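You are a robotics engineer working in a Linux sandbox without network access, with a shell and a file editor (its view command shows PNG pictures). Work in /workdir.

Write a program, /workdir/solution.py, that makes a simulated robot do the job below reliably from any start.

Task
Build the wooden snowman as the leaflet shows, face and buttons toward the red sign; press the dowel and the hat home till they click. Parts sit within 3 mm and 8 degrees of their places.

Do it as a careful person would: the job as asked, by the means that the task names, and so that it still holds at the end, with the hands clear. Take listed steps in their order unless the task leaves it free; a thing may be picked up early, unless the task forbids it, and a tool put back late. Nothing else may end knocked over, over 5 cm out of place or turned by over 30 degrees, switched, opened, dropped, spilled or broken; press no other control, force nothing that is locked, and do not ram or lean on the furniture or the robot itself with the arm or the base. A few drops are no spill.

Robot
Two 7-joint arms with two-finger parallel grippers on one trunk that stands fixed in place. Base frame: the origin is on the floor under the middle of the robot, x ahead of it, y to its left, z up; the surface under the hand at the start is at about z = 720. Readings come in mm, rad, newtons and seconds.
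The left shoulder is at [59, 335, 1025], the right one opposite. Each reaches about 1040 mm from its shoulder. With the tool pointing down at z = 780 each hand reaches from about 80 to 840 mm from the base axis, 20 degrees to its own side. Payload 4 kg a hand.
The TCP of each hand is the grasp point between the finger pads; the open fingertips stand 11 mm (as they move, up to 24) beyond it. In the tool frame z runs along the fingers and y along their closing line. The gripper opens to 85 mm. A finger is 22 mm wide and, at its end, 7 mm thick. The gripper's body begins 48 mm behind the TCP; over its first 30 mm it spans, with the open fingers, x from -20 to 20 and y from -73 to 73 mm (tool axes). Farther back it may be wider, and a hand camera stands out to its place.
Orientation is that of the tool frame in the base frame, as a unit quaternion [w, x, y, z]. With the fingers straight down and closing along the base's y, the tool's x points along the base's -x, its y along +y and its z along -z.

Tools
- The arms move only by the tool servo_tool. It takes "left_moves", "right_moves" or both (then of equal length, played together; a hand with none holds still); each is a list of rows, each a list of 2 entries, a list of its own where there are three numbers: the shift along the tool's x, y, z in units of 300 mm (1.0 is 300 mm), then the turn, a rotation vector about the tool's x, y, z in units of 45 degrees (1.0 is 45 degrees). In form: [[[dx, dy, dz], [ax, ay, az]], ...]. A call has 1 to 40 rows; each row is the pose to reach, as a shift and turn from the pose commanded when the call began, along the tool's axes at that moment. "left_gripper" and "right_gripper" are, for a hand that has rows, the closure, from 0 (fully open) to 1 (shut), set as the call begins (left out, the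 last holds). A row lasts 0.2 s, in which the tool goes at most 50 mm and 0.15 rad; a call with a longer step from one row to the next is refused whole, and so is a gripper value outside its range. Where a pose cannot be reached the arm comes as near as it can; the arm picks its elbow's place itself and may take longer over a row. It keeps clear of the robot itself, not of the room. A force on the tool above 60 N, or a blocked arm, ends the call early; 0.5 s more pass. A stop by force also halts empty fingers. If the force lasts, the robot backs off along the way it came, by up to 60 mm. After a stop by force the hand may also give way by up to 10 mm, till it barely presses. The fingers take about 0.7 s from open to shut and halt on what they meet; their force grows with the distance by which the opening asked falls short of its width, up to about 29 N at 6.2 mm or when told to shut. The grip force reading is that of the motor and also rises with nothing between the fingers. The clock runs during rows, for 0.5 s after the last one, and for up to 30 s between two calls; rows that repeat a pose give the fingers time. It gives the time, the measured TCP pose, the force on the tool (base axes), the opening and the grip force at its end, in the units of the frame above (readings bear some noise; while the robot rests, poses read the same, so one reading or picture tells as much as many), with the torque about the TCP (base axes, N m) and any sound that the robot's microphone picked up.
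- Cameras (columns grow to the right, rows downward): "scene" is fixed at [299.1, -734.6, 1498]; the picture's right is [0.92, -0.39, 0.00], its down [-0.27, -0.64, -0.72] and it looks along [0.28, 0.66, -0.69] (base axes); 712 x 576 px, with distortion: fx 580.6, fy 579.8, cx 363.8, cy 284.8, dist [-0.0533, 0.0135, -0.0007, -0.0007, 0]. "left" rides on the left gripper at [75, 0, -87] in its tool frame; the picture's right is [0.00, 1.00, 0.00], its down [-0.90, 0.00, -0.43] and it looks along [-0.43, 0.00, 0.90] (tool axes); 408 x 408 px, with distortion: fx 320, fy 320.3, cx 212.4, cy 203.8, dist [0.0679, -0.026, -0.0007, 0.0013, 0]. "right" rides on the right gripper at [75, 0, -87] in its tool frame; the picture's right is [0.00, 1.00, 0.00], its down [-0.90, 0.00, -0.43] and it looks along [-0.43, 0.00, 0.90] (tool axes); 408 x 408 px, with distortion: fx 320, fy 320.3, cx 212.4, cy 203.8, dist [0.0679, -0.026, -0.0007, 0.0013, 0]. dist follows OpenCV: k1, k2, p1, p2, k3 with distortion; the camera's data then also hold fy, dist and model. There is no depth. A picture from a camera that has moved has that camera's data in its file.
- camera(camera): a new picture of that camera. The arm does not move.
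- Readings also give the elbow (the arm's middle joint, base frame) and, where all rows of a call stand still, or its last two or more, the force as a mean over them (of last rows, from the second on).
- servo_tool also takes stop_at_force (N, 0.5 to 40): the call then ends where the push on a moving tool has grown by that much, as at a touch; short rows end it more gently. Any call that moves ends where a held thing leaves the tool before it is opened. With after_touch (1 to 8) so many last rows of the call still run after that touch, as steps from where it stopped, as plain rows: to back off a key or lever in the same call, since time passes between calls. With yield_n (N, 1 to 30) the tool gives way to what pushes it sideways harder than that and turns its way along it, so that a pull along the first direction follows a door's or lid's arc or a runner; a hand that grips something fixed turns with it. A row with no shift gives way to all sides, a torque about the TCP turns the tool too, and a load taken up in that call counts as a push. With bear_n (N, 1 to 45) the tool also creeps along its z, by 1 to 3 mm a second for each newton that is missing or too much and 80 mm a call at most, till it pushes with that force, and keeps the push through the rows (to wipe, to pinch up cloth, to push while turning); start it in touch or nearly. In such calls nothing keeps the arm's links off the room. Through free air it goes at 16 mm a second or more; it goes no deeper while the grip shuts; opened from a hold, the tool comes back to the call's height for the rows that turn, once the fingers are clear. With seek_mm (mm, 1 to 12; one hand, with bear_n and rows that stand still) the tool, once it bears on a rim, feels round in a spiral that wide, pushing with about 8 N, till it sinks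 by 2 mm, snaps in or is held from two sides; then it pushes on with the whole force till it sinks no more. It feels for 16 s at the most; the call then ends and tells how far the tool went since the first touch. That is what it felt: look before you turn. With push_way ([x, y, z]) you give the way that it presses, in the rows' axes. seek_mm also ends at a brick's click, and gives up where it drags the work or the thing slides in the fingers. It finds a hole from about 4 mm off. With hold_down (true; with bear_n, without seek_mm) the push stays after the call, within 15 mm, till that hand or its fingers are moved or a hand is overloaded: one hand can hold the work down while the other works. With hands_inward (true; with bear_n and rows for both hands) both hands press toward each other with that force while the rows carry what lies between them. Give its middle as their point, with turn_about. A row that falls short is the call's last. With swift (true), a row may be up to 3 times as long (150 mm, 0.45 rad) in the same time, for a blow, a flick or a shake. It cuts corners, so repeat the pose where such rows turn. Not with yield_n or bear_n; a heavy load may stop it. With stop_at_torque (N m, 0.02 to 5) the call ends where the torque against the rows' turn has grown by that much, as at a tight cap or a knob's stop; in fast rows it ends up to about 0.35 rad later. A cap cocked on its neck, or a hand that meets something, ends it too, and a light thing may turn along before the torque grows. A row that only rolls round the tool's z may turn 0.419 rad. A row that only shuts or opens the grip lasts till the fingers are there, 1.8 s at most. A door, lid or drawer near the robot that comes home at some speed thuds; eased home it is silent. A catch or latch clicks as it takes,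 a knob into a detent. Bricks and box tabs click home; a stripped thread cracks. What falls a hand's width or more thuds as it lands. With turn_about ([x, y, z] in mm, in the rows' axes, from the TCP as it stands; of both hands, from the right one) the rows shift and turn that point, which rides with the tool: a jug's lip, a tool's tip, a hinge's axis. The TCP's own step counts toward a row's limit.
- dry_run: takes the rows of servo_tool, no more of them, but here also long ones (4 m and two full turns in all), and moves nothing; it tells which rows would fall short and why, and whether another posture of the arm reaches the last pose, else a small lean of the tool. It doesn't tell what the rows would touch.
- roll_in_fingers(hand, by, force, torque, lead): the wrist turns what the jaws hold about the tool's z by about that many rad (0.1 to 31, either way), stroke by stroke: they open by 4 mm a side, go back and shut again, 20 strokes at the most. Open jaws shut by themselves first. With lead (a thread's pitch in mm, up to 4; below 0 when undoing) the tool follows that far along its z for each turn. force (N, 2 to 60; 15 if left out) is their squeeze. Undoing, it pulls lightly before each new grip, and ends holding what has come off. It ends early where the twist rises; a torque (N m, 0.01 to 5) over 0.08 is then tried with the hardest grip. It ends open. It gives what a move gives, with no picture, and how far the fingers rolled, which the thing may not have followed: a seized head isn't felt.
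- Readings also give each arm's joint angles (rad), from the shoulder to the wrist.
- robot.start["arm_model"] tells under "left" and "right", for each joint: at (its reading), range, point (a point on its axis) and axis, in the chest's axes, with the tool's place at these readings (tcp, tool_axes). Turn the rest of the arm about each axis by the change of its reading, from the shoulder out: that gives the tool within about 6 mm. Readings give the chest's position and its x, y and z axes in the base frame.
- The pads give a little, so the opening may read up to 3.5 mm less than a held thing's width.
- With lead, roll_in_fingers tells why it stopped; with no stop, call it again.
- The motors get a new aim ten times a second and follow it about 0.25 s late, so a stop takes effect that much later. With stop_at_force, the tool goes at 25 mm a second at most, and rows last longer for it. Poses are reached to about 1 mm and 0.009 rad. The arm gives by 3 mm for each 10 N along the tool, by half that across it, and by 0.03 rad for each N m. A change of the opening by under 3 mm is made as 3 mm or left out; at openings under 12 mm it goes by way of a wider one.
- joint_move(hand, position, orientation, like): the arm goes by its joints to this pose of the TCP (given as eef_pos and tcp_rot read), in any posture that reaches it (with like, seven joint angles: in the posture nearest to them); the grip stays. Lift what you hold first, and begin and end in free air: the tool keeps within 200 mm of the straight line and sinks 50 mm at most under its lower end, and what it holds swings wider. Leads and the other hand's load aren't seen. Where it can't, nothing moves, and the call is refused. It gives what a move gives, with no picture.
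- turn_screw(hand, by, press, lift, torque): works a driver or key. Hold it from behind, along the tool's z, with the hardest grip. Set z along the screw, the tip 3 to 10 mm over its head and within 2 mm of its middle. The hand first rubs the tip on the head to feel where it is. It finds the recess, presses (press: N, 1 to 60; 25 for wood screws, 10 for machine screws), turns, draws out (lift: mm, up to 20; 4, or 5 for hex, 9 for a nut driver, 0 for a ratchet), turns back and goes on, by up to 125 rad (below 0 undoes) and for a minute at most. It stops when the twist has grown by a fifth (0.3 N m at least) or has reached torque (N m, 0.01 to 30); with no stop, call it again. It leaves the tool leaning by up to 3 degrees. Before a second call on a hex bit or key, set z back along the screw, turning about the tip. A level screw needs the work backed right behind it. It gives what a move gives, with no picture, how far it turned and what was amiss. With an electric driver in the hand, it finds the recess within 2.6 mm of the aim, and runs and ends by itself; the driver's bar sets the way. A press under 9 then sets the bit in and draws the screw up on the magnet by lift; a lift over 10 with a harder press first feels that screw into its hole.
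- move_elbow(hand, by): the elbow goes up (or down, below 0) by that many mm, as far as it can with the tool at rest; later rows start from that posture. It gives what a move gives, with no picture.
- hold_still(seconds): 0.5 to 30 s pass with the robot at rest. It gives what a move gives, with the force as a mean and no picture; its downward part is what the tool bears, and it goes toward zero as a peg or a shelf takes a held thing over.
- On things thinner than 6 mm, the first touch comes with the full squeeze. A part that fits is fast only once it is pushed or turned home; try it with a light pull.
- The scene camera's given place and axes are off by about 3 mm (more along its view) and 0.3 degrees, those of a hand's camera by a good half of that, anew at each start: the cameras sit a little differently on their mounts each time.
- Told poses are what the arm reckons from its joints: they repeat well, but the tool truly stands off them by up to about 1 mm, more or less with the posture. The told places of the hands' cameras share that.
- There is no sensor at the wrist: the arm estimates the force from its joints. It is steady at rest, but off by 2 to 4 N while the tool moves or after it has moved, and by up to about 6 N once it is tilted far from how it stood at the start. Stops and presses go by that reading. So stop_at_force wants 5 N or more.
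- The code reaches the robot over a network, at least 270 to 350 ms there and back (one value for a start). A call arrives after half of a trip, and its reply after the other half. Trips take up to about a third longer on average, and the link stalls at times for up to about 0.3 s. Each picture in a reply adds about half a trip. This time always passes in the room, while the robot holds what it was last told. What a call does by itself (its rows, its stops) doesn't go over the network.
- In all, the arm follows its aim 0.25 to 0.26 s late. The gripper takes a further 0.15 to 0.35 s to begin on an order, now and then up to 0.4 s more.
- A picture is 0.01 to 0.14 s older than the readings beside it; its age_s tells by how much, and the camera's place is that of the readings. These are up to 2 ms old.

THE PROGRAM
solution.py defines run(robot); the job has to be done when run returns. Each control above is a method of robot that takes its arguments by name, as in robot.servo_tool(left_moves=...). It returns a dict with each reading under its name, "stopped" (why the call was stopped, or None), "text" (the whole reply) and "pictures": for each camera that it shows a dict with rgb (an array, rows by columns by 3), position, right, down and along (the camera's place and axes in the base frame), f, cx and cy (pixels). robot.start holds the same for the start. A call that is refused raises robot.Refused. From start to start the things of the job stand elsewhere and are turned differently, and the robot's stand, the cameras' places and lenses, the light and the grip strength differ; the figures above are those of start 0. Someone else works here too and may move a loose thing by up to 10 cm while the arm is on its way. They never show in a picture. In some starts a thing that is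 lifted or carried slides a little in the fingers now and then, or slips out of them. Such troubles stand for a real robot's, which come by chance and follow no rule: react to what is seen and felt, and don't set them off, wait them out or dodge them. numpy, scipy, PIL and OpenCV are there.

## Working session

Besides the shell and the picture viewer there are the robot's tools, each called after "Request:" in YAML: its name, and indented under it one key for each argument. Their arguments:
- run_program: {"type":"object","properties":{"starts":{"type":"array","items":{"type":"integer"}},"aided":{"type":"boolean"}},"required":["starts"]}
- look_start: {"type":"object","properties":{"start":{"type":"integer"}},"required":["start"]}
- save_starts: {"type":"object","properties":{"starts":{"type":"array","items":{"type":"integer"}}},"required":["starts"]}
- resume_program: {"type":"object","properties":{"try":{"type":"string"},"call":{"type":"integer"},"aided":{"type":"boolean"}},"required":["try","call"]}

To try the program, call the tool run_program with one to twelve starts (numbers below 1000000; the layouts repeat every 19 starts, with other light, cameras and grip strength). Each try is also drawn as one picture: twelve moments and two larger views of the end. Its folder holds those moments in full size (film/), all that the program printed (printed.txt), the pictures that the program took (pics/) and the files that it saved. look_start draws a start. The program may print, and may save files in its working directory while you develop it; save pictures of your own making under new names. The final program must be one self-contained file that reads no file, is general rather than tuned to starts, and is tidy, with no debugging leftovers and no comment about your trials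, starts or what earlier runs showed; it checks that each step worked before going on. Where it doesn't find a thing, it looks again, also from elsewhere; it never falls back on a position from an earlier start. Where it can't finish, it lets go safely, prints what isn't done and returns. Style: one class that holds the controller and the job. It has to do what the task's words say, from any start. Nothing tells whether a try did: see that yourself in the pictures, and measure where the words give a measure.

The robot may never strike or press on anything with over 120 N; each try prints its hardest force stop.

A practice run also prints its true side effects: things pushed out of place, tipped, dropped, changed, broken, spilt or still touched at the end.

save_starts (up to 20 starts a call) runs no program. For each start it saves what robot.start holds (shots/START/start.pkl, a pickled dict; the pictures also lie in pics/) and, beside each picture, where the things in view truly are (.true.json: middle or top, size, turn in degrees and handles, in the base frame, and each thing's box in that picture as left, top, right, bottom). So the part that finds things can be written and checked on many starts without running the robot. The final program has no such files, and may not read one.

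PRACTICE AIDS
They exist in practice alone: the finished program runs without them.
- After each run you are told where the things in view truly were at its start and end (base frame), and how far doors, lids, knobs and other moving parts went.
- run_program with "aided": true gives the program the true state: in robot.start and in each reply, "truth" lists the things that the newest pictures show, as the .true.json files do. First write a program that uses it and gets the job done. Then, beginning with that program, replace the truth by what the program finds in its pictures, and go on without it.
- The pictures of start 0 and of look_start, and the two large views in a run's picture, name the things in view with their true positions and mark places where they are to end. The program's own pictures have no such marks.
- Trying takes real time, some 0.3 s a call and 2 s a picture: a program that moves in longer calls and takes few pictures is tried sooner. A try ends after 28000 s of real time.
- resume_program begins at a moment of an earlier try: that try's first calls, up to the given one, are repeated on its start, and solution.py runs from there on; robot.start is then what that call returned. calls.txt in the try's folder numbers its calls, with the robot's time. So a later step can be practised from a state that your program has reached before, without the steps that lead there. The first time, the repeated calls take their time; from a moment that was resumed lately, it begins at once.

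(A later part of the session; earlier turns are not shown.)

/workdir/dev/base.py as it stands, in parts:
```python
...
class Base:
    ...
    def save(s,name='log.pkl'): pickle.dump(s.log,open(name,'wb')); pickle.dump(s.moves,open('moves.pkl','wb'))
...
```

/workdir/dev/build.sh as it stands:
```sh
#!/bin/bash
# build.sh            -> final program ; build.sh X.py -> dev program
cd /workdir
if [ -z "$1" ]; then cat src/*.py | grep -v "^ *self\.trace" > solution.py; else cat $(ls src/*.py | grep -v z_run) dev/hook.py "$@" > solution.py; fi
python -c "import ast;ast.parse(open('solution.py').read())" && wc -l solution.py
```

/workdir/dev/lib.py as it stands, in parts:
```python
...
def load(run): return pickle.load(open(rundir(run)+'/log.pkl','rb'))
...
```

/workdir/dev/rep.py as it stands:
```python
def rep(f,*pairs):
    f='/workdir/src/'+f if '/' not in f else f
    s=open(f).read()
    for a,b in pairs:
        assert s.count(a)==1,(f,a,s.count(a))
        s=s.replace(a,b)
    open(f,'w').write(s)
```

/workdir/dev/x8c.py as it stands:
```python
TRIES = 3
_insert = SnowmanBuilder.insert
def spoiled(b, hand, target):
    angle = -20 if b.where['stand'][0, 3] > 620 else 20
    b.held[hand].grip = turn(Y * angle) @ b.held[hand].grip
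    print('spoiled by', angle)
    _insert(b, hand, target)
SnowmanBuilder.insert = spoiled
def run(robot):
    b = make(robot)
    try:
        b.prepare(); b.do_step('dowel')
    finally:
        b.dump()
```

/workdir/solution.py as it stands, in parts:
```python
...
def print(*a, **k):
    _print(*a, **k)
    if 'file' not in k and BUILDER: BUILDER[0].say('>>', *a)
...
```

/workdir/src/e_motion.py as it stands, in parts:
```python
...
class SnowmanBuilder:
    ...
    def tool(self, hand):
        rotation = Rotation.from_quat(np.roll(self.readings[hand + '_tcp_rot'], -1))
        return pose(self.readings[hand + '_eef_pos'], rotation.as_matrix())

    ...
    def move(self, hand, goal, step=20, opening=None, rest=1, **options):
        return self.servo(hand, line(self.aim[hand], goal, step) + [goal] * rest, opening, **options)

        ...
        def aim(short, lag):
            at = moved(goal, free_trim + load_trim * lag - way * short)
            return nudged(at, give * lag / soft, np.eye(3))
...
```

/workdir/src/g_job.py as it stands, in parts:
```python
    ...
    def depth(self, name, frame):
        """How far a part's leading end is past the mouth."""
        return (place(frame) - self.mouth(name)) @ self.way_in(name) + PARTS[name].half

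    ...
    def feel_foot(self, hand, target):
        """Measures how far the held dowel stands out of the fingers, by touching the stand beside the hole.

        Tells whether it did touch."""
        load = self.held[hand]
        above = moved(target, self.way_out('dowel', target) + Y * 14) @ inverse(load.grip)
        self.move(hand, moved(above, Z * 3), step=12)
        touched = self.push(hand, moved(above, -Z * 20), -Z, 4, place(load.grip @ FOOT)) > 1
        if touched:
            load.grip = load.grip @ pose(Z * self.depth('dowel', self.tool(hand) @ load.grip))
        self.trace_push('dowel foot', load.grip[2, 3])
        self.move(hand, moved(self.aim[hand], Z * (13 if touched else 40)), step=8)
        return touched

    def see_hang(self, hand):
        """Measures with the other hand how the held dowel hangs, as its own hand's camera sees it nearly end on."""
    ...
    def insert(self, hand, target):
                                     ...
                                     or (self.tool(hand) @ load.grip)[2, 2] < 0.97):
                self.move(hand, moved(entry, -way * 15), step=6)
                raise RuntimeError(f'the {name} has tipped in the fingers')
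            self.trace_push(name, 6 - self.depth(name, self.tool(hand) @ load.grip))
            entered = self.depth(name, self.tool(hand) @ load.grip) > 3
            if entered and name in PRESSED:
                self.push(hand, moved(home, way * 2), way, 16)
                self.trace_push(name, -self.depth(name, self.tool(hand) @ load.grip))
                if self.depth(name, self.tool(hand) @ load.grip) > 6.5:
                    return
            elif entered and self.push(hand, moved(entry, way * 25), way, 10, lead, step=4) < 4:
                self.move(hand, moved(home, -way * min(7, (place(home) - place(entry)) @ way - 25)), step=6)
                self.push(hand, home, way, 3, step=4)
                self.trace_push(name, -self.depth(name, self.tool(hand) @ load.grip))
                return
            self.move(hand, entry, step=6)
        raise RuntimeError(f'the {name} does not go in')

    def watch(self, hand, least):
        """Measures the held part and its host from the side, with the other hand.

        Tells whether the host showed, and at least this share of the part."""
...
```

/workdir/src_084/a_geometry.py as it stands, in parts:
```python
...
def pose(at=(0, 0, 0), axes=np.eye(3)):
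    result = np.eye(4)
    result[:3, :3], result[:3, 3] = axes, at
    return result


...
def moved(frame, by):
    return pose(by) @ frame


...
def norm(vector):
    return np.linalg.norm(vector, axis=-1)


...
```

```bash
cd /workdir && cat > /tmp/p.py <<'E'
exec(open('/workdir/dev/rep.py').read())
rep('g_job.py',
("Tells whether it did touch.","Tells whether that is about as it was seen."),
("""        if touched:
            load.grip = load.grip @ pose(Z * self.depth('dowel', self.tool(hand) @ load.grip))
""","""        off = self.depth('dowel', self.tool(hand) @ load.grip)
        if touched:
            load.grip = load.grip @ pose(Z * off)
"""),
("""        self.move(hand, moved(self.aim[hand], Z * (13 if touched else 40)), step=8)
        return touched
""","""        self.move(hand, moved(self.aim[hand], Z * (13 if abs(off) < 4.5 else 40)), step=8)
        return abs(off) < 4.5
"""),
("""                if self.depth(name, self.tool(hand) @ load.grip) > 6.5:
                    return
""","""                depth = self.depth(name, self.tool(hand) @ load.grip)
                if depth > 6.5 and (name != 'dowel' or depth < 14 or name in self.home):
                    return
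"""),
("""            self.move(hand, entry, step=6)
        raise RuntimeError(f'the {name} does not go in')

    def watch""","""            self.move(hand, entry, step=6)
            if name == 'dowel':
                self.see_hang(hand)
        raise RuntimeError(f'the {name} does not go in')

    def watch"""))
E
python /tmp/p.py; sed -i 's/^TRIES = 3/TRIES = 1/' dev/x8c.py; dev/build.sh dev/x8c.py; grep -h "dowel foot\|PLAN dowel" runs/08[1-5]*/trace.txt runs/07*/trace.txt 2>/dev/null | sed 's/.*grip/grip/' | head -30
```

```text
2224 solution.py
grip [-17.1  -0.   76.4]
[50 98s]   pushed dowel foot short 76.0 clicks 0
grip [-0.  -0.  78.7]
grip [-17.1  -0.   76.4]
grip [-0.  -0.  78.7]
grip [-0.  -0.  78.7]
grip [-0.  -0.  78.7]
grip [-17.1  -0.   76.4]
grip [-0.  -0.  78.7]
grip [-0.  -0.  78.7]
grip [-0.  -0.  78.7]
grip [-0.  -0.  78.7]
grip [-17.1  -0.   76.4]
grip [-0.  -0.  78.7]
grip [-0.  -0.  78.7]
[52 110s]   pushed dowel foot short 79.3 clicks 0
grip [-0.  -0.  78.7]
[52 110s]   pushed dowel foot short 78.9 clicks 0
grip [-17.1  -0.   76.4]
[50 99s]   pushed dowel foot short 76.4 clicks 0
grip [-0.  -0.  78.7]
[53 113s]   pushed dowel foot short 78.7 clicks 0
grip [-17.1  -0.   76.4]
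[52 105s]   pushed dowel foot short 76.0 clicks 0
grip [-0.  -0.  78.7]
[52 110s]   pushed dowel foot short 78.3 clicks 0
grip [-0.  -0.  78.7]
[52 108s]   pushed dowel foot short 78.3 clicks 0
grip [-0.  -0.  78.7]
[51 110s]   pushed dowel foot short 78.0 clicks 0
```

Request:
run_program:
  starts: [299]
  aided: true

```text
start 299: the program ran to its end; ended at 161 s after 91 calls; force stops 0; side effects: none; picture: runs/090_start299/film.png
truly, at the start (base frame, mm): large ball middle [666.0, 128.0, 749.0], turned 78.0 degrees; buttoned ball middle [595.0, -299.0, 745.0], turned 8.0 degrees; felt scarf middle [513.0, 346.0, 730.0], turned -103.0 degrees; snowman head middle [637.0, 40.0, 742.0], turned -106.0 degrees; hat brim middle [705.0, -285.0, 737.0], turned -90.0 degrees; carrot nose middle [585.0, 205.0, 742.0], turned 180.0 degrees; twig arm middle [565.0, 297.0, 742.0], turned 90.0 degrees; twig arm middle [575.0, -397.0, 742.0], turned -90.0 degrees; long dowel middle [715.0, -185.0, 804.0], turned 180.0 degrees; hat crown middle [677.0, -346.0, 739.0], turned -74.0 degrees; log stand middle [645.0, -65.0, 743.0], turned -90.0 degrees; snowman project board middle [625.0, -65.0, 738.0], turned -90.0 degrees
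truly, at the end (base frame, mm): large ball middle [666.0, 128.0, 749.0], turned 78.0 degrees; buttoned ball middle [595.0, -299.0, 745.0], turned 8.0 degrees; felt scarf middle [513.0, 346.0, 730.0], turned -103.0 degrees; snowman head middle [637.0, 40.0, 742.0], turned -106.0 degrees; hat brim middle [705.0, -285.0, 737.0], turned -90.0 degrees; carrot nose middle [585.0, 205.0, 742.0], turned 180.0 degrees; twig arm middle [565.0, 297.0, 742.0], turned 90.0 degrees; twig arm middle [575.0, -397.0, 742.0], turned -90.0 degrees; long dowel middle [645.0, -65.0, 815.0], turned 90.0 degrees; hat crown middle [677.0, -346.0, 739.0], turned -74.0 degrees; log stand middle [645.0, -65.0, 743.0], turned -90.0 degrees; snowman project board middle [625.0, -65.0, 738.0], turned -90.0 degrees; snowman leaflet middle [917.0, -10.0, 853.0], turned -97.0 degrees
spoiled by -20
```

```bash
cd /workdir; for d in runs/090_*; do cat $d/printed.txt | head -5 | cut -c1-150; cut -c1-170 $d/trace.txt | sed -n '/PLAN/,$p'; done
```

```text
spoiled by -20
[31 69s] PLAN dowel right cost 10 pick az 30 tilt 15 camaz 30 put az -60 tilt 15 camaz -60 [646. -65. 810.] yaw -90 grip [-17.1  -0.   76.4]
[34 75s] take dowel r 1 [ 716.3 -185.5  804. ] az 0.1 tilt 0.4 share 1.00 lead 0.0 err [ 1.3 -0.5  0. ] yaw -89.9 truetilt 0
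[39 84s] >> spoiled by -20
[41 91s] see_load dowel r 1 [621.7 -17.  832.9] az -90.0 tilt 0.3 share 0.87 lead 0.0 err [-12.3  22.   -6.1] yaw -88.0 truetilt 20
[41 91s] see_host stand r 1 [645.8 -64.7 736. ] az 179.9 tilt 0.0 share 0.91 lead 0.0 err [ 0.8  0.3 -0. ] yaw -0.1 truetilt 0
[52 105s]   pushed dowel foot short 66.0 clicks 0
[55 111s] see_load dowel l 1 [656.5 -74.2 858. ] az -91.7 tilt 20.1 share 1.00 lead 0.0 err [-0.5 -1.2 -1. ] yaw -89.7 truetilt 20
[58 117s] see_load dowel r 1 [635.9 -52.2 833.6] az -90.2 tilt 0.3 share 0.77 lead 0.0 err [ 1.9 -0.2 -0.4] yaw -90.2 truetilt 0
[58 117s] see_host stand r 1 [646.8 -65.6 736. ] az 179.9 tilt 0.0 share 1.00 lead 0.0 err [ 1.8 -0.6 -0. ] yaw -0.1 truetilt 0
[67 129s]   pushed dowel foot short 76.0 clicks 0
[82 148s]   pushed dowel short -1.3 clicks 0
[89 157s]   pushed dowel short -8.2 clicks 0
[91 161s] === FAILED dowel
```

```bash
cd /workdir && dev/build.sh && cp solution.py dev/final_091.py && cp -r src src_091 && awk 'length>120' solution.py; grep -n "trace\|pickle\|open(" solution.py; python -m pyflakes solution.py 2>/dev/null; python -c "import runpy; runpy.run_path('solution.py'); print('ok')"
```

```text
2113 solution.py
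ok
```

Request:
run_program:
  starts: [302,303,304,305,306,307,308,309,310,311]

```text
start 302: the program ran to its end; ended at 1320 s after 645 calls; force stops 0; side effects: none; picture: runs/091_start302/film.png
truly, at the start (base frame, mm): large ball middle [702.0, -72.0, 749.0], turned -114.0 degrees; buttoned ball middle [462.0, -367.0, 745.0], turned 74.0 degrees; felt scarf middle [697.0, 199.0, 730.0], turned 97.0 degrees; snowman head middle [543.0, 133.0, 742.0], turned 84.0 degrees; hat brim middle [655.0, -285.0, 737.0], turned -90.0 degrees; carrot nose middle [535.0, 205.0, 742.0], turned 180.0 degrees; twig arm middle [515.0, 297.0, 742.0], turned 90.0 degrees; twig arm middle [525.0, -397.0, 742.0], turned -90.0 degrees; long dowel middle [665.0, -185.0, 804.0], turned 180.0 degrees; hat crown middle [617.0, -349.0, 739.0], turned -146.0 degrees; log stand middle [595.0, -65.0, 743.0], turned -90.0 degrees; snowman project board middle [575.0, -65.0, 738.0], turned -90.0 degrees
truly, at the end (base frame, mm): large ball middle [597.0, -65.0, 769.0], turned 125.0 degrees; buttoned ball middle [597.0, -64.0, 811.0], turned -93.0 degrees; felt scarf middle [601.0, -62.0, 834.0], turned -93.0 degrees; snowman head middle [597.0, -64.0, 854.0], turned -93.0 degrees; hat brim middle [597.0, -64.0, 872.0], turned 2.0 degrees; carrot nose middle [570.0, -63.0, 854.0], turned 177.0 degrees; twig arm middle [599.0, -27.0, 828.0], turned 87.0 degrees; twig arm middle [595.0, -101.0, 828.0], turned -92.0 degrees; hat crown middle [597.0, -64.0, 888.0], turned 123.0 degrees
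The snowman is built.

start 303: the program ran to its end; ended at 1860 s after 837 calls; force stops 0; side effects: none; picture: runs/091_start303/film.png
truly, at the start (base frame, mm): large ball middle [752.0, 124.0, 749.0], turned 6.0 degrees; buttoned ball middle [533.0, -310.0, 745.0], turned 66.0 degrees; felt scarf middle [527.0, 147.0, 730.0], turned 65.0 degrees; snowman head middle [609.0, -264.0, 742.0], turned 109.0 degrees; hat brim middle [705.0, -335.0, 737.0], turned -90.0 degrees; carrot nose middle [585.0, 155.0, 742.0], turned 180.0 degrees; twig arm middle [565.0, 247.0, 742.0], turned 90.0 degrees; twig arm middle [575.0, -447.0, 742.0], turned -90.0 degrees; long dowel middle [715.0, -235.0, 804.0], turned 180.0 degrees; hat crown middle [677.0, -496.0, 739.0], turned -30.0 degrees; log stand middle [645.0, -115.0, 743.0], turned -90.0 degrees; snowman project board middle [625.0, -115.0, 738.0], turned -90.0 degrees
truly, at the end (base frame, mm): large ball middle [646.0, -115.0, 769.0], turned -54.0 degrees; buttoned ball middle [646.0, -115.0, 811.0], turned -91.0 degrees; felt scarf middle [652.0, -112.0, 834.0], turned -91.0 degrees; snowman head middle [648.0, -115.0, 854.0], turned -88.0 degrees; hat brim middle [647.0, -115.0, 872.0], turned 95.0 degrees; carrot nose middle [620.0, -116.0, 854.0], turned -178.0 degrees; twig arm middle [647.0, -78.0, 828.0], turned 89.0 degrees; twig arm middle [646.0, -152.0, 828.0], turned -90.0 degrees; hat crown middle [647.0, -115.0, 888.0], turned -90.0 degrees
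nose: the nose slipped out of the fingers
The snowman is built.

start 304: the program ran to its end; ended at 1327 s after 652 calls; force stops 0; side effects: none; picture: runs/091_start304/film.png
truly, at the start (base frame, mm): large ball middle [694.0, 38.0, 749.0], turned -54.0 degrees; buttoned ball middle [582.0, -268.0, 745.0], turned 175.0 degrees; felt scarf middle [468.0, 360.0, 730.0], turned 104.0 degrees; snowman head middle [505.0, 144.0, 742.0], turned -152.0 degrees; hat brim middle [655.0, -285.0, 737.0], turned -90.0 degrees; carrot nose middle [535.0, 205.0, 742.0], turned 180.0 degrees; twig arm middle [515.0, 297.0, 742.0], turned 90.0 degrees; twig arm middle [525.0, -397.0, 742.0], turned -90.0 degrees; long dowel middle [665.0, -185.0, 804.0], turned -180.0 degrees; hat crown middle [599.0, -403.0, 739.0], turned -66.0 degrees; log stand middle [595.0, -65.0, 743.0], turned -90.0 degrees; snowman project board middle [575.0, -65.0, 738.0], turned -90.0 degrees; snowman leaflet middle [869.0, -136.0, 853.0], turned -95.0 degrees
truly, at the end (base frame, mm): large ball middle [595.0, -66.0, 769.0], turned 2.0 degrees; buttoned ball middle [596.0, -65.0, 811.0], turned -90.0 degrees; felt scarf middle [600.0, -63.0, 834.0], turned -90.0 degrees; snowman head middle [596.0, -65.0, 854.0], turned -90.0 degrees; hat brim middle [596.0, -65.0, 872.0], turned 122.0 degrees; carrot nose middle [568.0, -65.0, 854.0], turned -179.0 degrees; twig arm middle [595.0, -29.0, 828.0], turned 90.0 degrees; twig arm middle [596.0, -102.0, 828.0], turned -89.0 degrees; hat crown middle [596.0, -65.0, 888.0], turned -155.0 degrees
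The snowman is built.

start 305: the program ran to its end; ended at 1726 s after 819 calls; force stops 0; side effects: none; picture: runs/091_start305/film.png
truly, at the start (base frame, mm): large ball middle [644.0, 58.0, 749.0], turned -107.0 degrees; buttoned ball middle [434.0, -125.0, 745.0], turned -71.0 degrees; felt scarf middle [665.0, 297.0, 730.0], turned 118.0 degrees; snowman head middle [472.0, 55.0, 742.0], turned 160.0 degrees; hat brim middle [655.0, -285.0, 737.0], turned -90.0 degrees; carrot nose middle [535.0, 205.0, 742.0], turned 180.0 degrees; twig arm middle [515.0, 297.0, 742.0], turned 90.0 degrees; twig arm middle [525.0, -397.0, 742.0], turned -90.0 degrees; long dowel middle [665.0, -185.0, 804.0], turned 180.0 degrees; hat crown middle [671.0, -455.0, 739.0], turned -57.0 degrees; log stand middle [595.0, -65.0, 743.0], turned -90.0 degrees; snowman project board middle [575.0, -65.0, 738.0], turned -90.0 degrees
truly, at the end (base frame, mm): large ball middle [594.0, -66.0, 769.0], turned -77.0 degrees; buttoned ball middle [595.0, -67.0, 811.0], turned -92.0 degrees; felt scarf middle [599.0, -64.0, 834.0], turned -91.0 degrees; snowman head middle [596.0, -67.0, 854.0], turned -91.0 degrees; hat brim middle [595.0, -67.0, 872.0], turned -91.0 degrees; carrot nose middle [568.0, -66.0, 854.0], turned 178.0 degrees; twig arm middle [596.0, -30.0, 828.0], turned 88.0 degrees; twig arm middle [593.0, -104.0, 828.0], turned -92.0 degrees; hat crown middle [595.0, -67.0, 888.0], turned -56.0 degrees
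The snowman is built.

start 306: the program ran to its end; ended at 1301 s after 636 calls; force stops 0; side effects: none; picture: runs/091_start306/film.png
truly, at the start (base frame, mm): large ball middle [616.0, 63.0, 749.0], turned 120.0 degrees; buttoned ball middle [468.0, -334.0, 745.0], turned -176.0 degrees; felt scarf middle [613.0, 285.0, 730.0], turned -152.0 degrees; snowman head middle [432.0, -205.0, 742.0], turned -155.0 degrees; hat brim middle [655.0, -285.0, 737.0], turned -90.0 degrees; carrot nose middle [535.0, 205.0, 742.0], turned 180.0 degrees; twig arm middle [515.0, 297.0, 742.0], turned 90.0 degrees; twig arm middle [525.0, -397.0, 742.0], turned -90.0 degrees; long dowel middle [665.0, -185.0, 804.0], turned 180.0 degrees; hat crown middle [612.0, -413.0, 739.0], turned -43.0 degrees; log stand middle [595.0, -65.0, 743.0], turned -90.0 degrees; snowman project board middle [575.0, -65.0, 738.0], turned -90.0 degrees
truly, at the end (base frame, mm): large ball middle [595.0, -65.0, 769.0], turned 179.0 degrees; buttoned ball middle [595.0, -65.0, 811.0], turned -91.0 degrees; felt scarf middle [600.0, -62.0, 834.0], turned -91.0 degrees; snowman head middle [596.0, -65.0, 854.0], turned -91.0 degrees; hat brim middle [595.0, -65.0, 872.0], turned -91.0 degrees; carrot nose middle [568.0, -64.0, 854.0], turned 179.0 degrees; twig arm middle [596.0, -28.0, 828.0], turned 89.0 degrees; twig arm middle [595.0, -102.0, 828.0], turned -91.0 degrees; hat crown middle [595.0, -64.0, 888.0], turned 106.0 degrees
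The snowman is built.

start 307: the program ran to its end; ended at 1705 s after 802 calls; force stops 0; side effects: none; picture: runs/091_start307/film.png
truly, at the start (base frame, mm): large ball middle [751.0, -166.0, 749.0], turned 151.0 degrees; buttoned ball middle [600.0, -241.0, 745.0], turned -43.0 degrees; felt scarf middle [647.0, 137.0, 730.0], turned -34.0 degrees; snowman head middle [414.0, 115.0, 736.0], turned -108.0 degrees; hat brim middle [705.0, -335.0, 737.0], turned -90.0 degrees; carrot nose middle [585.0, 155.0, 742.0], turned 180.0 degrees; twig arm middle [565.0, 247.0, 742.0], turned 90.0 degrees; twig arm middle [575.0, -447.0, 742.0], turned -90.0 degrees; long dowel middle [715.0, -235.0, 804.0], turned -180.0 degrees; hat crown middle [661.0, -474.0, 739.0], turned -120.0 degrees; log stand middle [645.0, -115.0, 743.0], turned -90.0 degrees; snowman project board middle [625.0, -115.0, 738.0], turned -90.0 degrees; snowman leaflet middle [919.0, -127.0, 853.0], turned -90.0 degrees
truly, at the end (base frame, mm): large ball middle [645.0, -115.0, 769.0], turned 61.0 degrees; buttoned ball middle [646.0, -114.0, 811.0], turned -93.0 degrees; felt scarf middle [650.0, -111.0, 834.0], turned -89.0 degrees; snowman head middle [646.0, -113.0, 854.0], turned -89.0 degrees; hat brim middle [646.0, -114.0, 872.0], turned -174.0 degrees; carrot nose middle [619.0, -114.0, 854.0], turned -179.0 degrees; twig arm middle [647.0, -77.0, 828.0], turned 87.0 degrees; twig arm middle [644.0, -151.0, 828.0], turned -92.0 degrees; hat crown middle [646.0, -114.0, 888.0], turned 151.0 degrees
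The snowman is built.

start 308: the program ran to its end; ended at 1560 s after 742 calls; force stops 0; side effects: none; picture: runs/091_start308/film.png
truly, at the start (base frame, mm): large ball middle [672.0, 28.0, 749.0], turned -103.0 degrees; buttoned ball middle [510.0, -269.0, 745.0], turned -10.0 degrees; felt scarf middle [516.0, 296.0, 730.0], turned -15.0 degrees; snowman head middle [509.0, 119.0, 742.0], turned 33.0 degrees; hat brim middle [705.0, -335.0, 737.0], turned -90.0 degrees; carrot nose middle [585.0, 155.0, 742.0], turned 180.0 degrees; twig arm middle [565.0, 247.0, 742.0], turned 90.0 degrees; twig arm middle [575.0, -447.0, 742.0], turned -90.0 degrees; long dowel middle [715.0, -235.0, 804.0], turned -180.0 degrees; hat crown middle [688.0, -450.0, 739.0], turned -171.0 degrees; log stand middle [645.0, -115.0, 743.0], turned -90.0 degrees; snowman project board middle [625.0, -115.0, 738.0], turned -90.0 degrees
truly, at the end (base frame, mm): large ball middle [646.0, -115.0, 769.0], turned -41.0 degrees; buttoned ball middle [645.0, -114.0, 811.0], turned -89.0 degrees; felt scarf middle [650.0, -111.0, 834.0], turned -89.0 degrees; snowman head middle [646.0, -114.0, 854.0], turned -89.0 degrees; hat brim middle [646.0, -114.0, 872.0], turned 4.0 degrees; carrot nose middle [619.0, -114.0, 854.0], turned -180.0 degrees; twig arm middle [645.0, -77.0, 828.0], turned 91.0 degrees; twig arm middle [646.0, -150.0, 828.0], turned -89.0 degrees; hat crown middle [646.0, -113.0, 888.0], turned 130.0 degrees
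The snowman is built.

start 309: the program ran to its end; ended at 1414 s after 674 calls; force stops 0; side effects: none; picture: runs/091_start309/film.png
truly, at the start (base frame, mm): large ball middle [810.0, 264.0, 743.0], turned -13.0 degrees; buttoned ball middle [482.0, -224.0, 745.0], turned -154.0 degrees; felt scarf middle [434.0, 329.0, 730.0], turned 45.0 degrees; snowman head middle [479.0, 104.0, 742.0], turned -127.0 degrees; hat brim middle [655.0, -285.0, 737.0], turned -90.0 degrees; carrot nose middle [535.0, 205.0, 742.0], turned 180.0 degrees; twig arm middle [515.0, 297.0, 742.0], turned 90.0 degrees; twig arm middle [525.0, -397.0, 742.0], turned -90.0 degrees; long dowel middle [665.0, -185.0, 804.0], turned 180.0 degrees; hat crown middle [668.0, -395.0, 739.0], turned -151.0 degrees; log stand middle [595.0, -65.0, 743.0], turned -90.0 degrees; snowman project board middle [575.0, -65.0, 738.0], turned -90.0 degrees
truly, at the end (base frame, mm): large ball middle [595.0, -64.0, 769.0], turned -42.0 degrees; buttoned ball middle [595.0, -63.0, 811.0], turned -91.0 degrees; felt scarf middle [600.0, -61.0, 834.0], turned -91.0 degrees; snowman head middle [595.0, -63.0, 854.0], turned -91.0 degrees; hat brim middle [595.0, -63.0, 872.0], turned -151.0 degrees; carrot nose middle [568.0, -62.0, 854.0], turned 178.0 degrees; twig arm middle [596.0, -26.0, 828.0], turned 89.0 degrees; twig arm middle [594.0, -100.0, 828.0], turned -92.0 degrees; hat crown middle [596.0, -63.0, 888.0], turned -151.0 degrees
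left twig: the fingers missed the left twig
The snowman is built.

start 310: the program ran to its end; ended at 1371 s after 646 calls; force stops 0; side effects: none; picture: runs/091_start310/film.png
truly, at the start (base frame, mm): large ball middle [702.0, 187.0, 749.0], turned -85.0 degrees; buttoned ball middle [448.0, -333.0, 745.0], turned -81.0 degrees; felt scarf middle [460.0, 438.0, 730.0], turned -95.0 degrees; snowman head middle [490.0, 221.0, 742.0], turned 102.0 degrees; hat brim middle [655.0, -185.0, 737.0], turned -90.0 degrees; carrot nose middle [535.0, 305.0, 742.0], turned 180.0 degrees; twig arm middle [515.0, 397.0, 742.0], turned 90.0 degrees; twig arm middle [525.0, -297.0, 742.0], turned -90.0 degrees; long dowel middle [665.0, -85.0, 804.0], turned 180.0 degrees; hat crown middle [618.0, -346.0, 739.0], turned -45.0 degrees; log stand middle [595.0, 35.0, 743.0], turned -90.0 degrees; snowman project board middle [575.0, 35.0, 738.0], turned -90.0 degrees; snowman leaflet middle [852.0, 57.0, 853.0], turned -90.0 degrees
truly, at the end (base frame, mm): large ball middle [594.0, 35.0, 769.0], turned -85.0 degrees; buttoned ball middle [594.0, 36.0, 811.0], turned -90.0 degrees; felt scarf middle [599.0, 38.0, 834.0], turned -90.0 degrees; snowman head middle [595.0, 36.0, 854.0], turned -90.0 degrees; hat brim middle [594.0, 36.0, 872.0], turned -147.0 degrees; carrot nose middle [567.0, 36.0, 854.0], turned -180.0 degrees; twig arm middle [595.0, 73.0, 828.0], turned 89.0 degrees; twig arm middle [594.0, -1.0, 828.0], turned -89.0 degrees; hat crown middle [594.0, 36.0, 888.0], turned 164.0 degrees
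The snowman is built.

start 311: the program ran to its end; ended at 1722 s after 824 calls; force stops 0; side effects: none; picture: runs/091_start311/film.png
truly, at the start (base frame, mm): large ball middle [696.0, 105.0, 749.0], turned 43.0 degrees; buttoned ball middle [496.0, -204.0, 745.0], turned 94.0 degrees; felt scarf middle [494.0, 243.0, 730.0], turned -62.0 degrees; snowman head middle [507.0, 94.0, 742.0], turned 75.0 degrees; hat brim middle [655.0, -235.0, 737.0], turned -90.0 degrees; carrot nose middle [535.0, 255.0, 742.0], turned 180.0 degrees; twig arm middle [515.0, 347.0, 742.0], turned 90.0 degrees; twig arm middle [525.0, -347.0, 742.0], turned -90.0 degrees; long dowel middle [665.0, -135.0, 804.0], turned 180.0 degrees; hat crown middle [583.0, -358.0, 739.0], turned -100.0 degrees; log stand middle [595.0, -15.0, 743.0], turned -90.0 degrees; snowman project board middle [575.0, -15.0, 738.0], turned -90.0 degrees
truly, at the end (base frame, mm): large ball middle [595.0, -14.0, 769.0], turned 160.0 degrees; buttoned ball middle [595.0, -13.0, 811.0], turned -88.0 degrees; felt scarf middle [599.0, -11.0, 834.0], turned -88.0 degrees; snowman head middle [595.0, -13.0, 854.0], turned -88.0 degrees; hat brim middle [595.0, -13.0, 872.0], turned -125.0 degrees; carrot nose middle [568.0, -14.0, 854.0], turned -178.0 degrees; twig arm middle [594.0, 23.0, 828.0], turned 92.0 degrees; twig arm middle [596.0, -50.0, 828.0], turned -89.0 degrees; hat crown middle [595.0, -13.0, 888.0], turned -137.0 degrees
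large ball: the large ball slipped out of the fingers
crown: the crown slipped out of the fingers
crown: the crown slipped out of the fingers
The snowman is built.
```

```bash
cd /workdir && cmp solution.py dev/final_091.py && echo same; ls runs/091_start302 runs/091_start302/film; for d in runs/091_*; do echo "$d: $(tr '\n' '|' < $d/printed.txt | cut -c1-220)"; done; grep -n "^class \|^def run\|^import\|^from" solution.py; grep -n "#" solution.py | grep -v "# -----" | head -20; grep -niE "start [0-9]|trial|earlier run|debug|truth" solution.py; sed -n 1,22p solution.py
```

```text
same
runs/091_start302:
calls.txt
film
film.png
pics
printed.txt
solution.py

runs/091_start302/film:
00_0s.png
01_48s.png
02_94s.png
03_133s.png
04_219s.png
05_305s.png
06_467s.png
07_648s.png
08_799s.png
09_939s.png
10_1159s.png
11_1320s.png
runs/091_start302: The snowman is built.|
runs/091_start303: nose: the nose slipped out of the fingers|The snowman is built.|
runs/091_start304: The snowman is built.|
runs/091_start305: The snowman is built.|
runs/091_start306: The snowman is built.|
runs/091_start307: The snowman is built.|
runs/091_start308: The snowman is built.|
runs/091_start309: left twig: the fingers missed the left twig|The snowman is built.|
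runs/091_start310: The snowman is built.|
runs/091_start311: large ball: the large ball slipped out of the fingers|crown: the crown slipped out of the fingers|crown: the crown slipped out of the fingers|The snowman is built.|
6:import collections
7:import contextlib
8:import itertools
9:import math
10:import re
11:from types import SimpleNamespace as Record
13:import cv2
14:import numpy as np
15:from scipy.spatial.transform import Rotation
872:class SnowmanBuilder:
2112:def run(robot):
341:# The leaflet's steps: the height of each stacked part over the stand's middle, and for each plugged part its host,
342:# the direction of its socket and how far its middle lies from the host's.
351:# How far a plugged part may stand out of its seat when the hand that brought it lets go.
354:# The cost of a grip that may lose its part; any detour is better.
357:# How far a part that has a front may be turned before it is set right.
360:# What the kit's parts rest on at first, as cylinders along each part: radius, half length and height of the middle.
653:            trial = nudged(frame, values, axes)
654:            return np.concatenate([misses(f, trial) - np.where(f.is_mark, values[7], values[6]) for f in found])
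"""Builds the wooden snowman of the leaflet with two arms and their hand cameras.

Lengths are in mm and angles in degrees, joint angles apart. A pose is a 4 x 4 matrix in the base frame.
Every part has its z along its bore or peg and goes home along its -z; its x is the snowman's front.
"""
import collections
import contextlib
import itertools
import math
import re
from types import SimpleNamespace as Record

import cv2
import numpy as np
from scipy.spatial.transform import Rotation

HANDS = ('left', 'right')
OTHER = {'left': 'right', 'right': 'left'}
SIDE = {'left': 1, 'right': -1}
X, Y, Z = np.eye(3)
```

View /workdir/runs/091_start311/film.png

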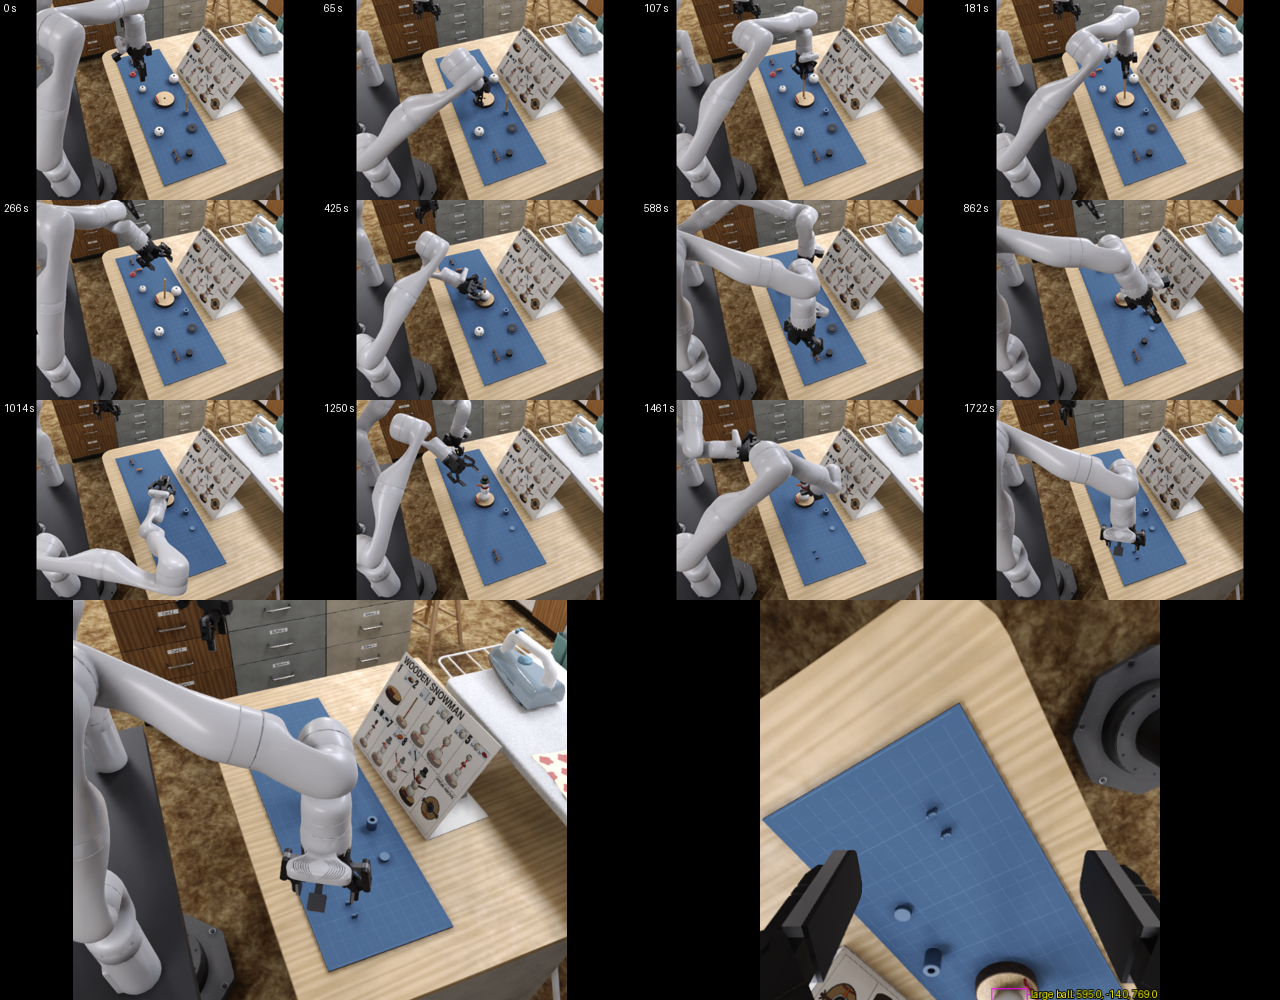

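```bash
cd /workdir && python - <<'E'
import glob, json, numpy as np, subprocess, os
ends={302:(597,-64),303:(647,-115),304:(596,-65),305:(595,-67),306:(595,-65),307:(646,-114),308:(646,-114),309:(595,-63),310:(594,36),311:(595,-13)}
from PIL import Image, ImageDraw
sheet=Image.new('RGB',(5*320,2*320))
for k,(s,(x,y)) in enumerate(ends.items()):
    fs=sorted(glob.glob(f'runs/091_start{s}/pics/*_[lr]*.json'),key=lambda f:int(os.path.basename(f).split('_')[0]))[-14:]
    best=None
    for f in fs:
        p=json.load(open(f)); p=p.get('camera',p)
        d=np.array([x,y,820])-np.array(p['position']); d/=np.linalg.norm(d)
        score=d[0]+2*(d@np.array(p['along']))
        if best is None or score>best[0]: best=(score,f,p)
    _,f,p=best
    im=Image.open(f[:-4]+'png').convert('RGB')
    ang=np.degrees(np.arctan2(p['right'][2],-p['down'][2]))
    im=im.rotate(ang,Image.BICUBIC).resize((320,320))
    ImageDraw.Draw(im).text((4,4),f'{s} {os.path.basename(f)[:-5]}',fill='yellow')
    sheet.paste(im,(k%5*320,k//5*320))
sheet.save('v/ends_091.png')
E
```

```text
(no output)
```

View /workdir/v/ends_091.png

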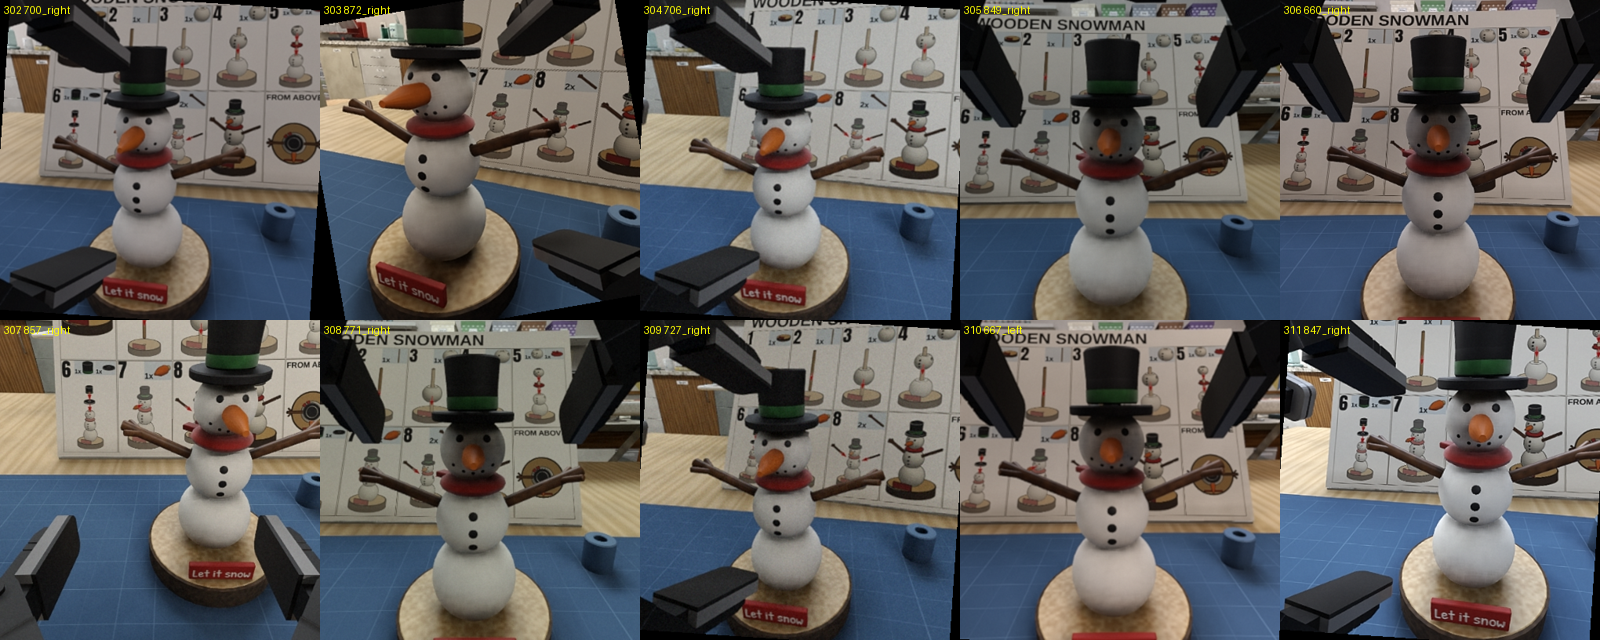

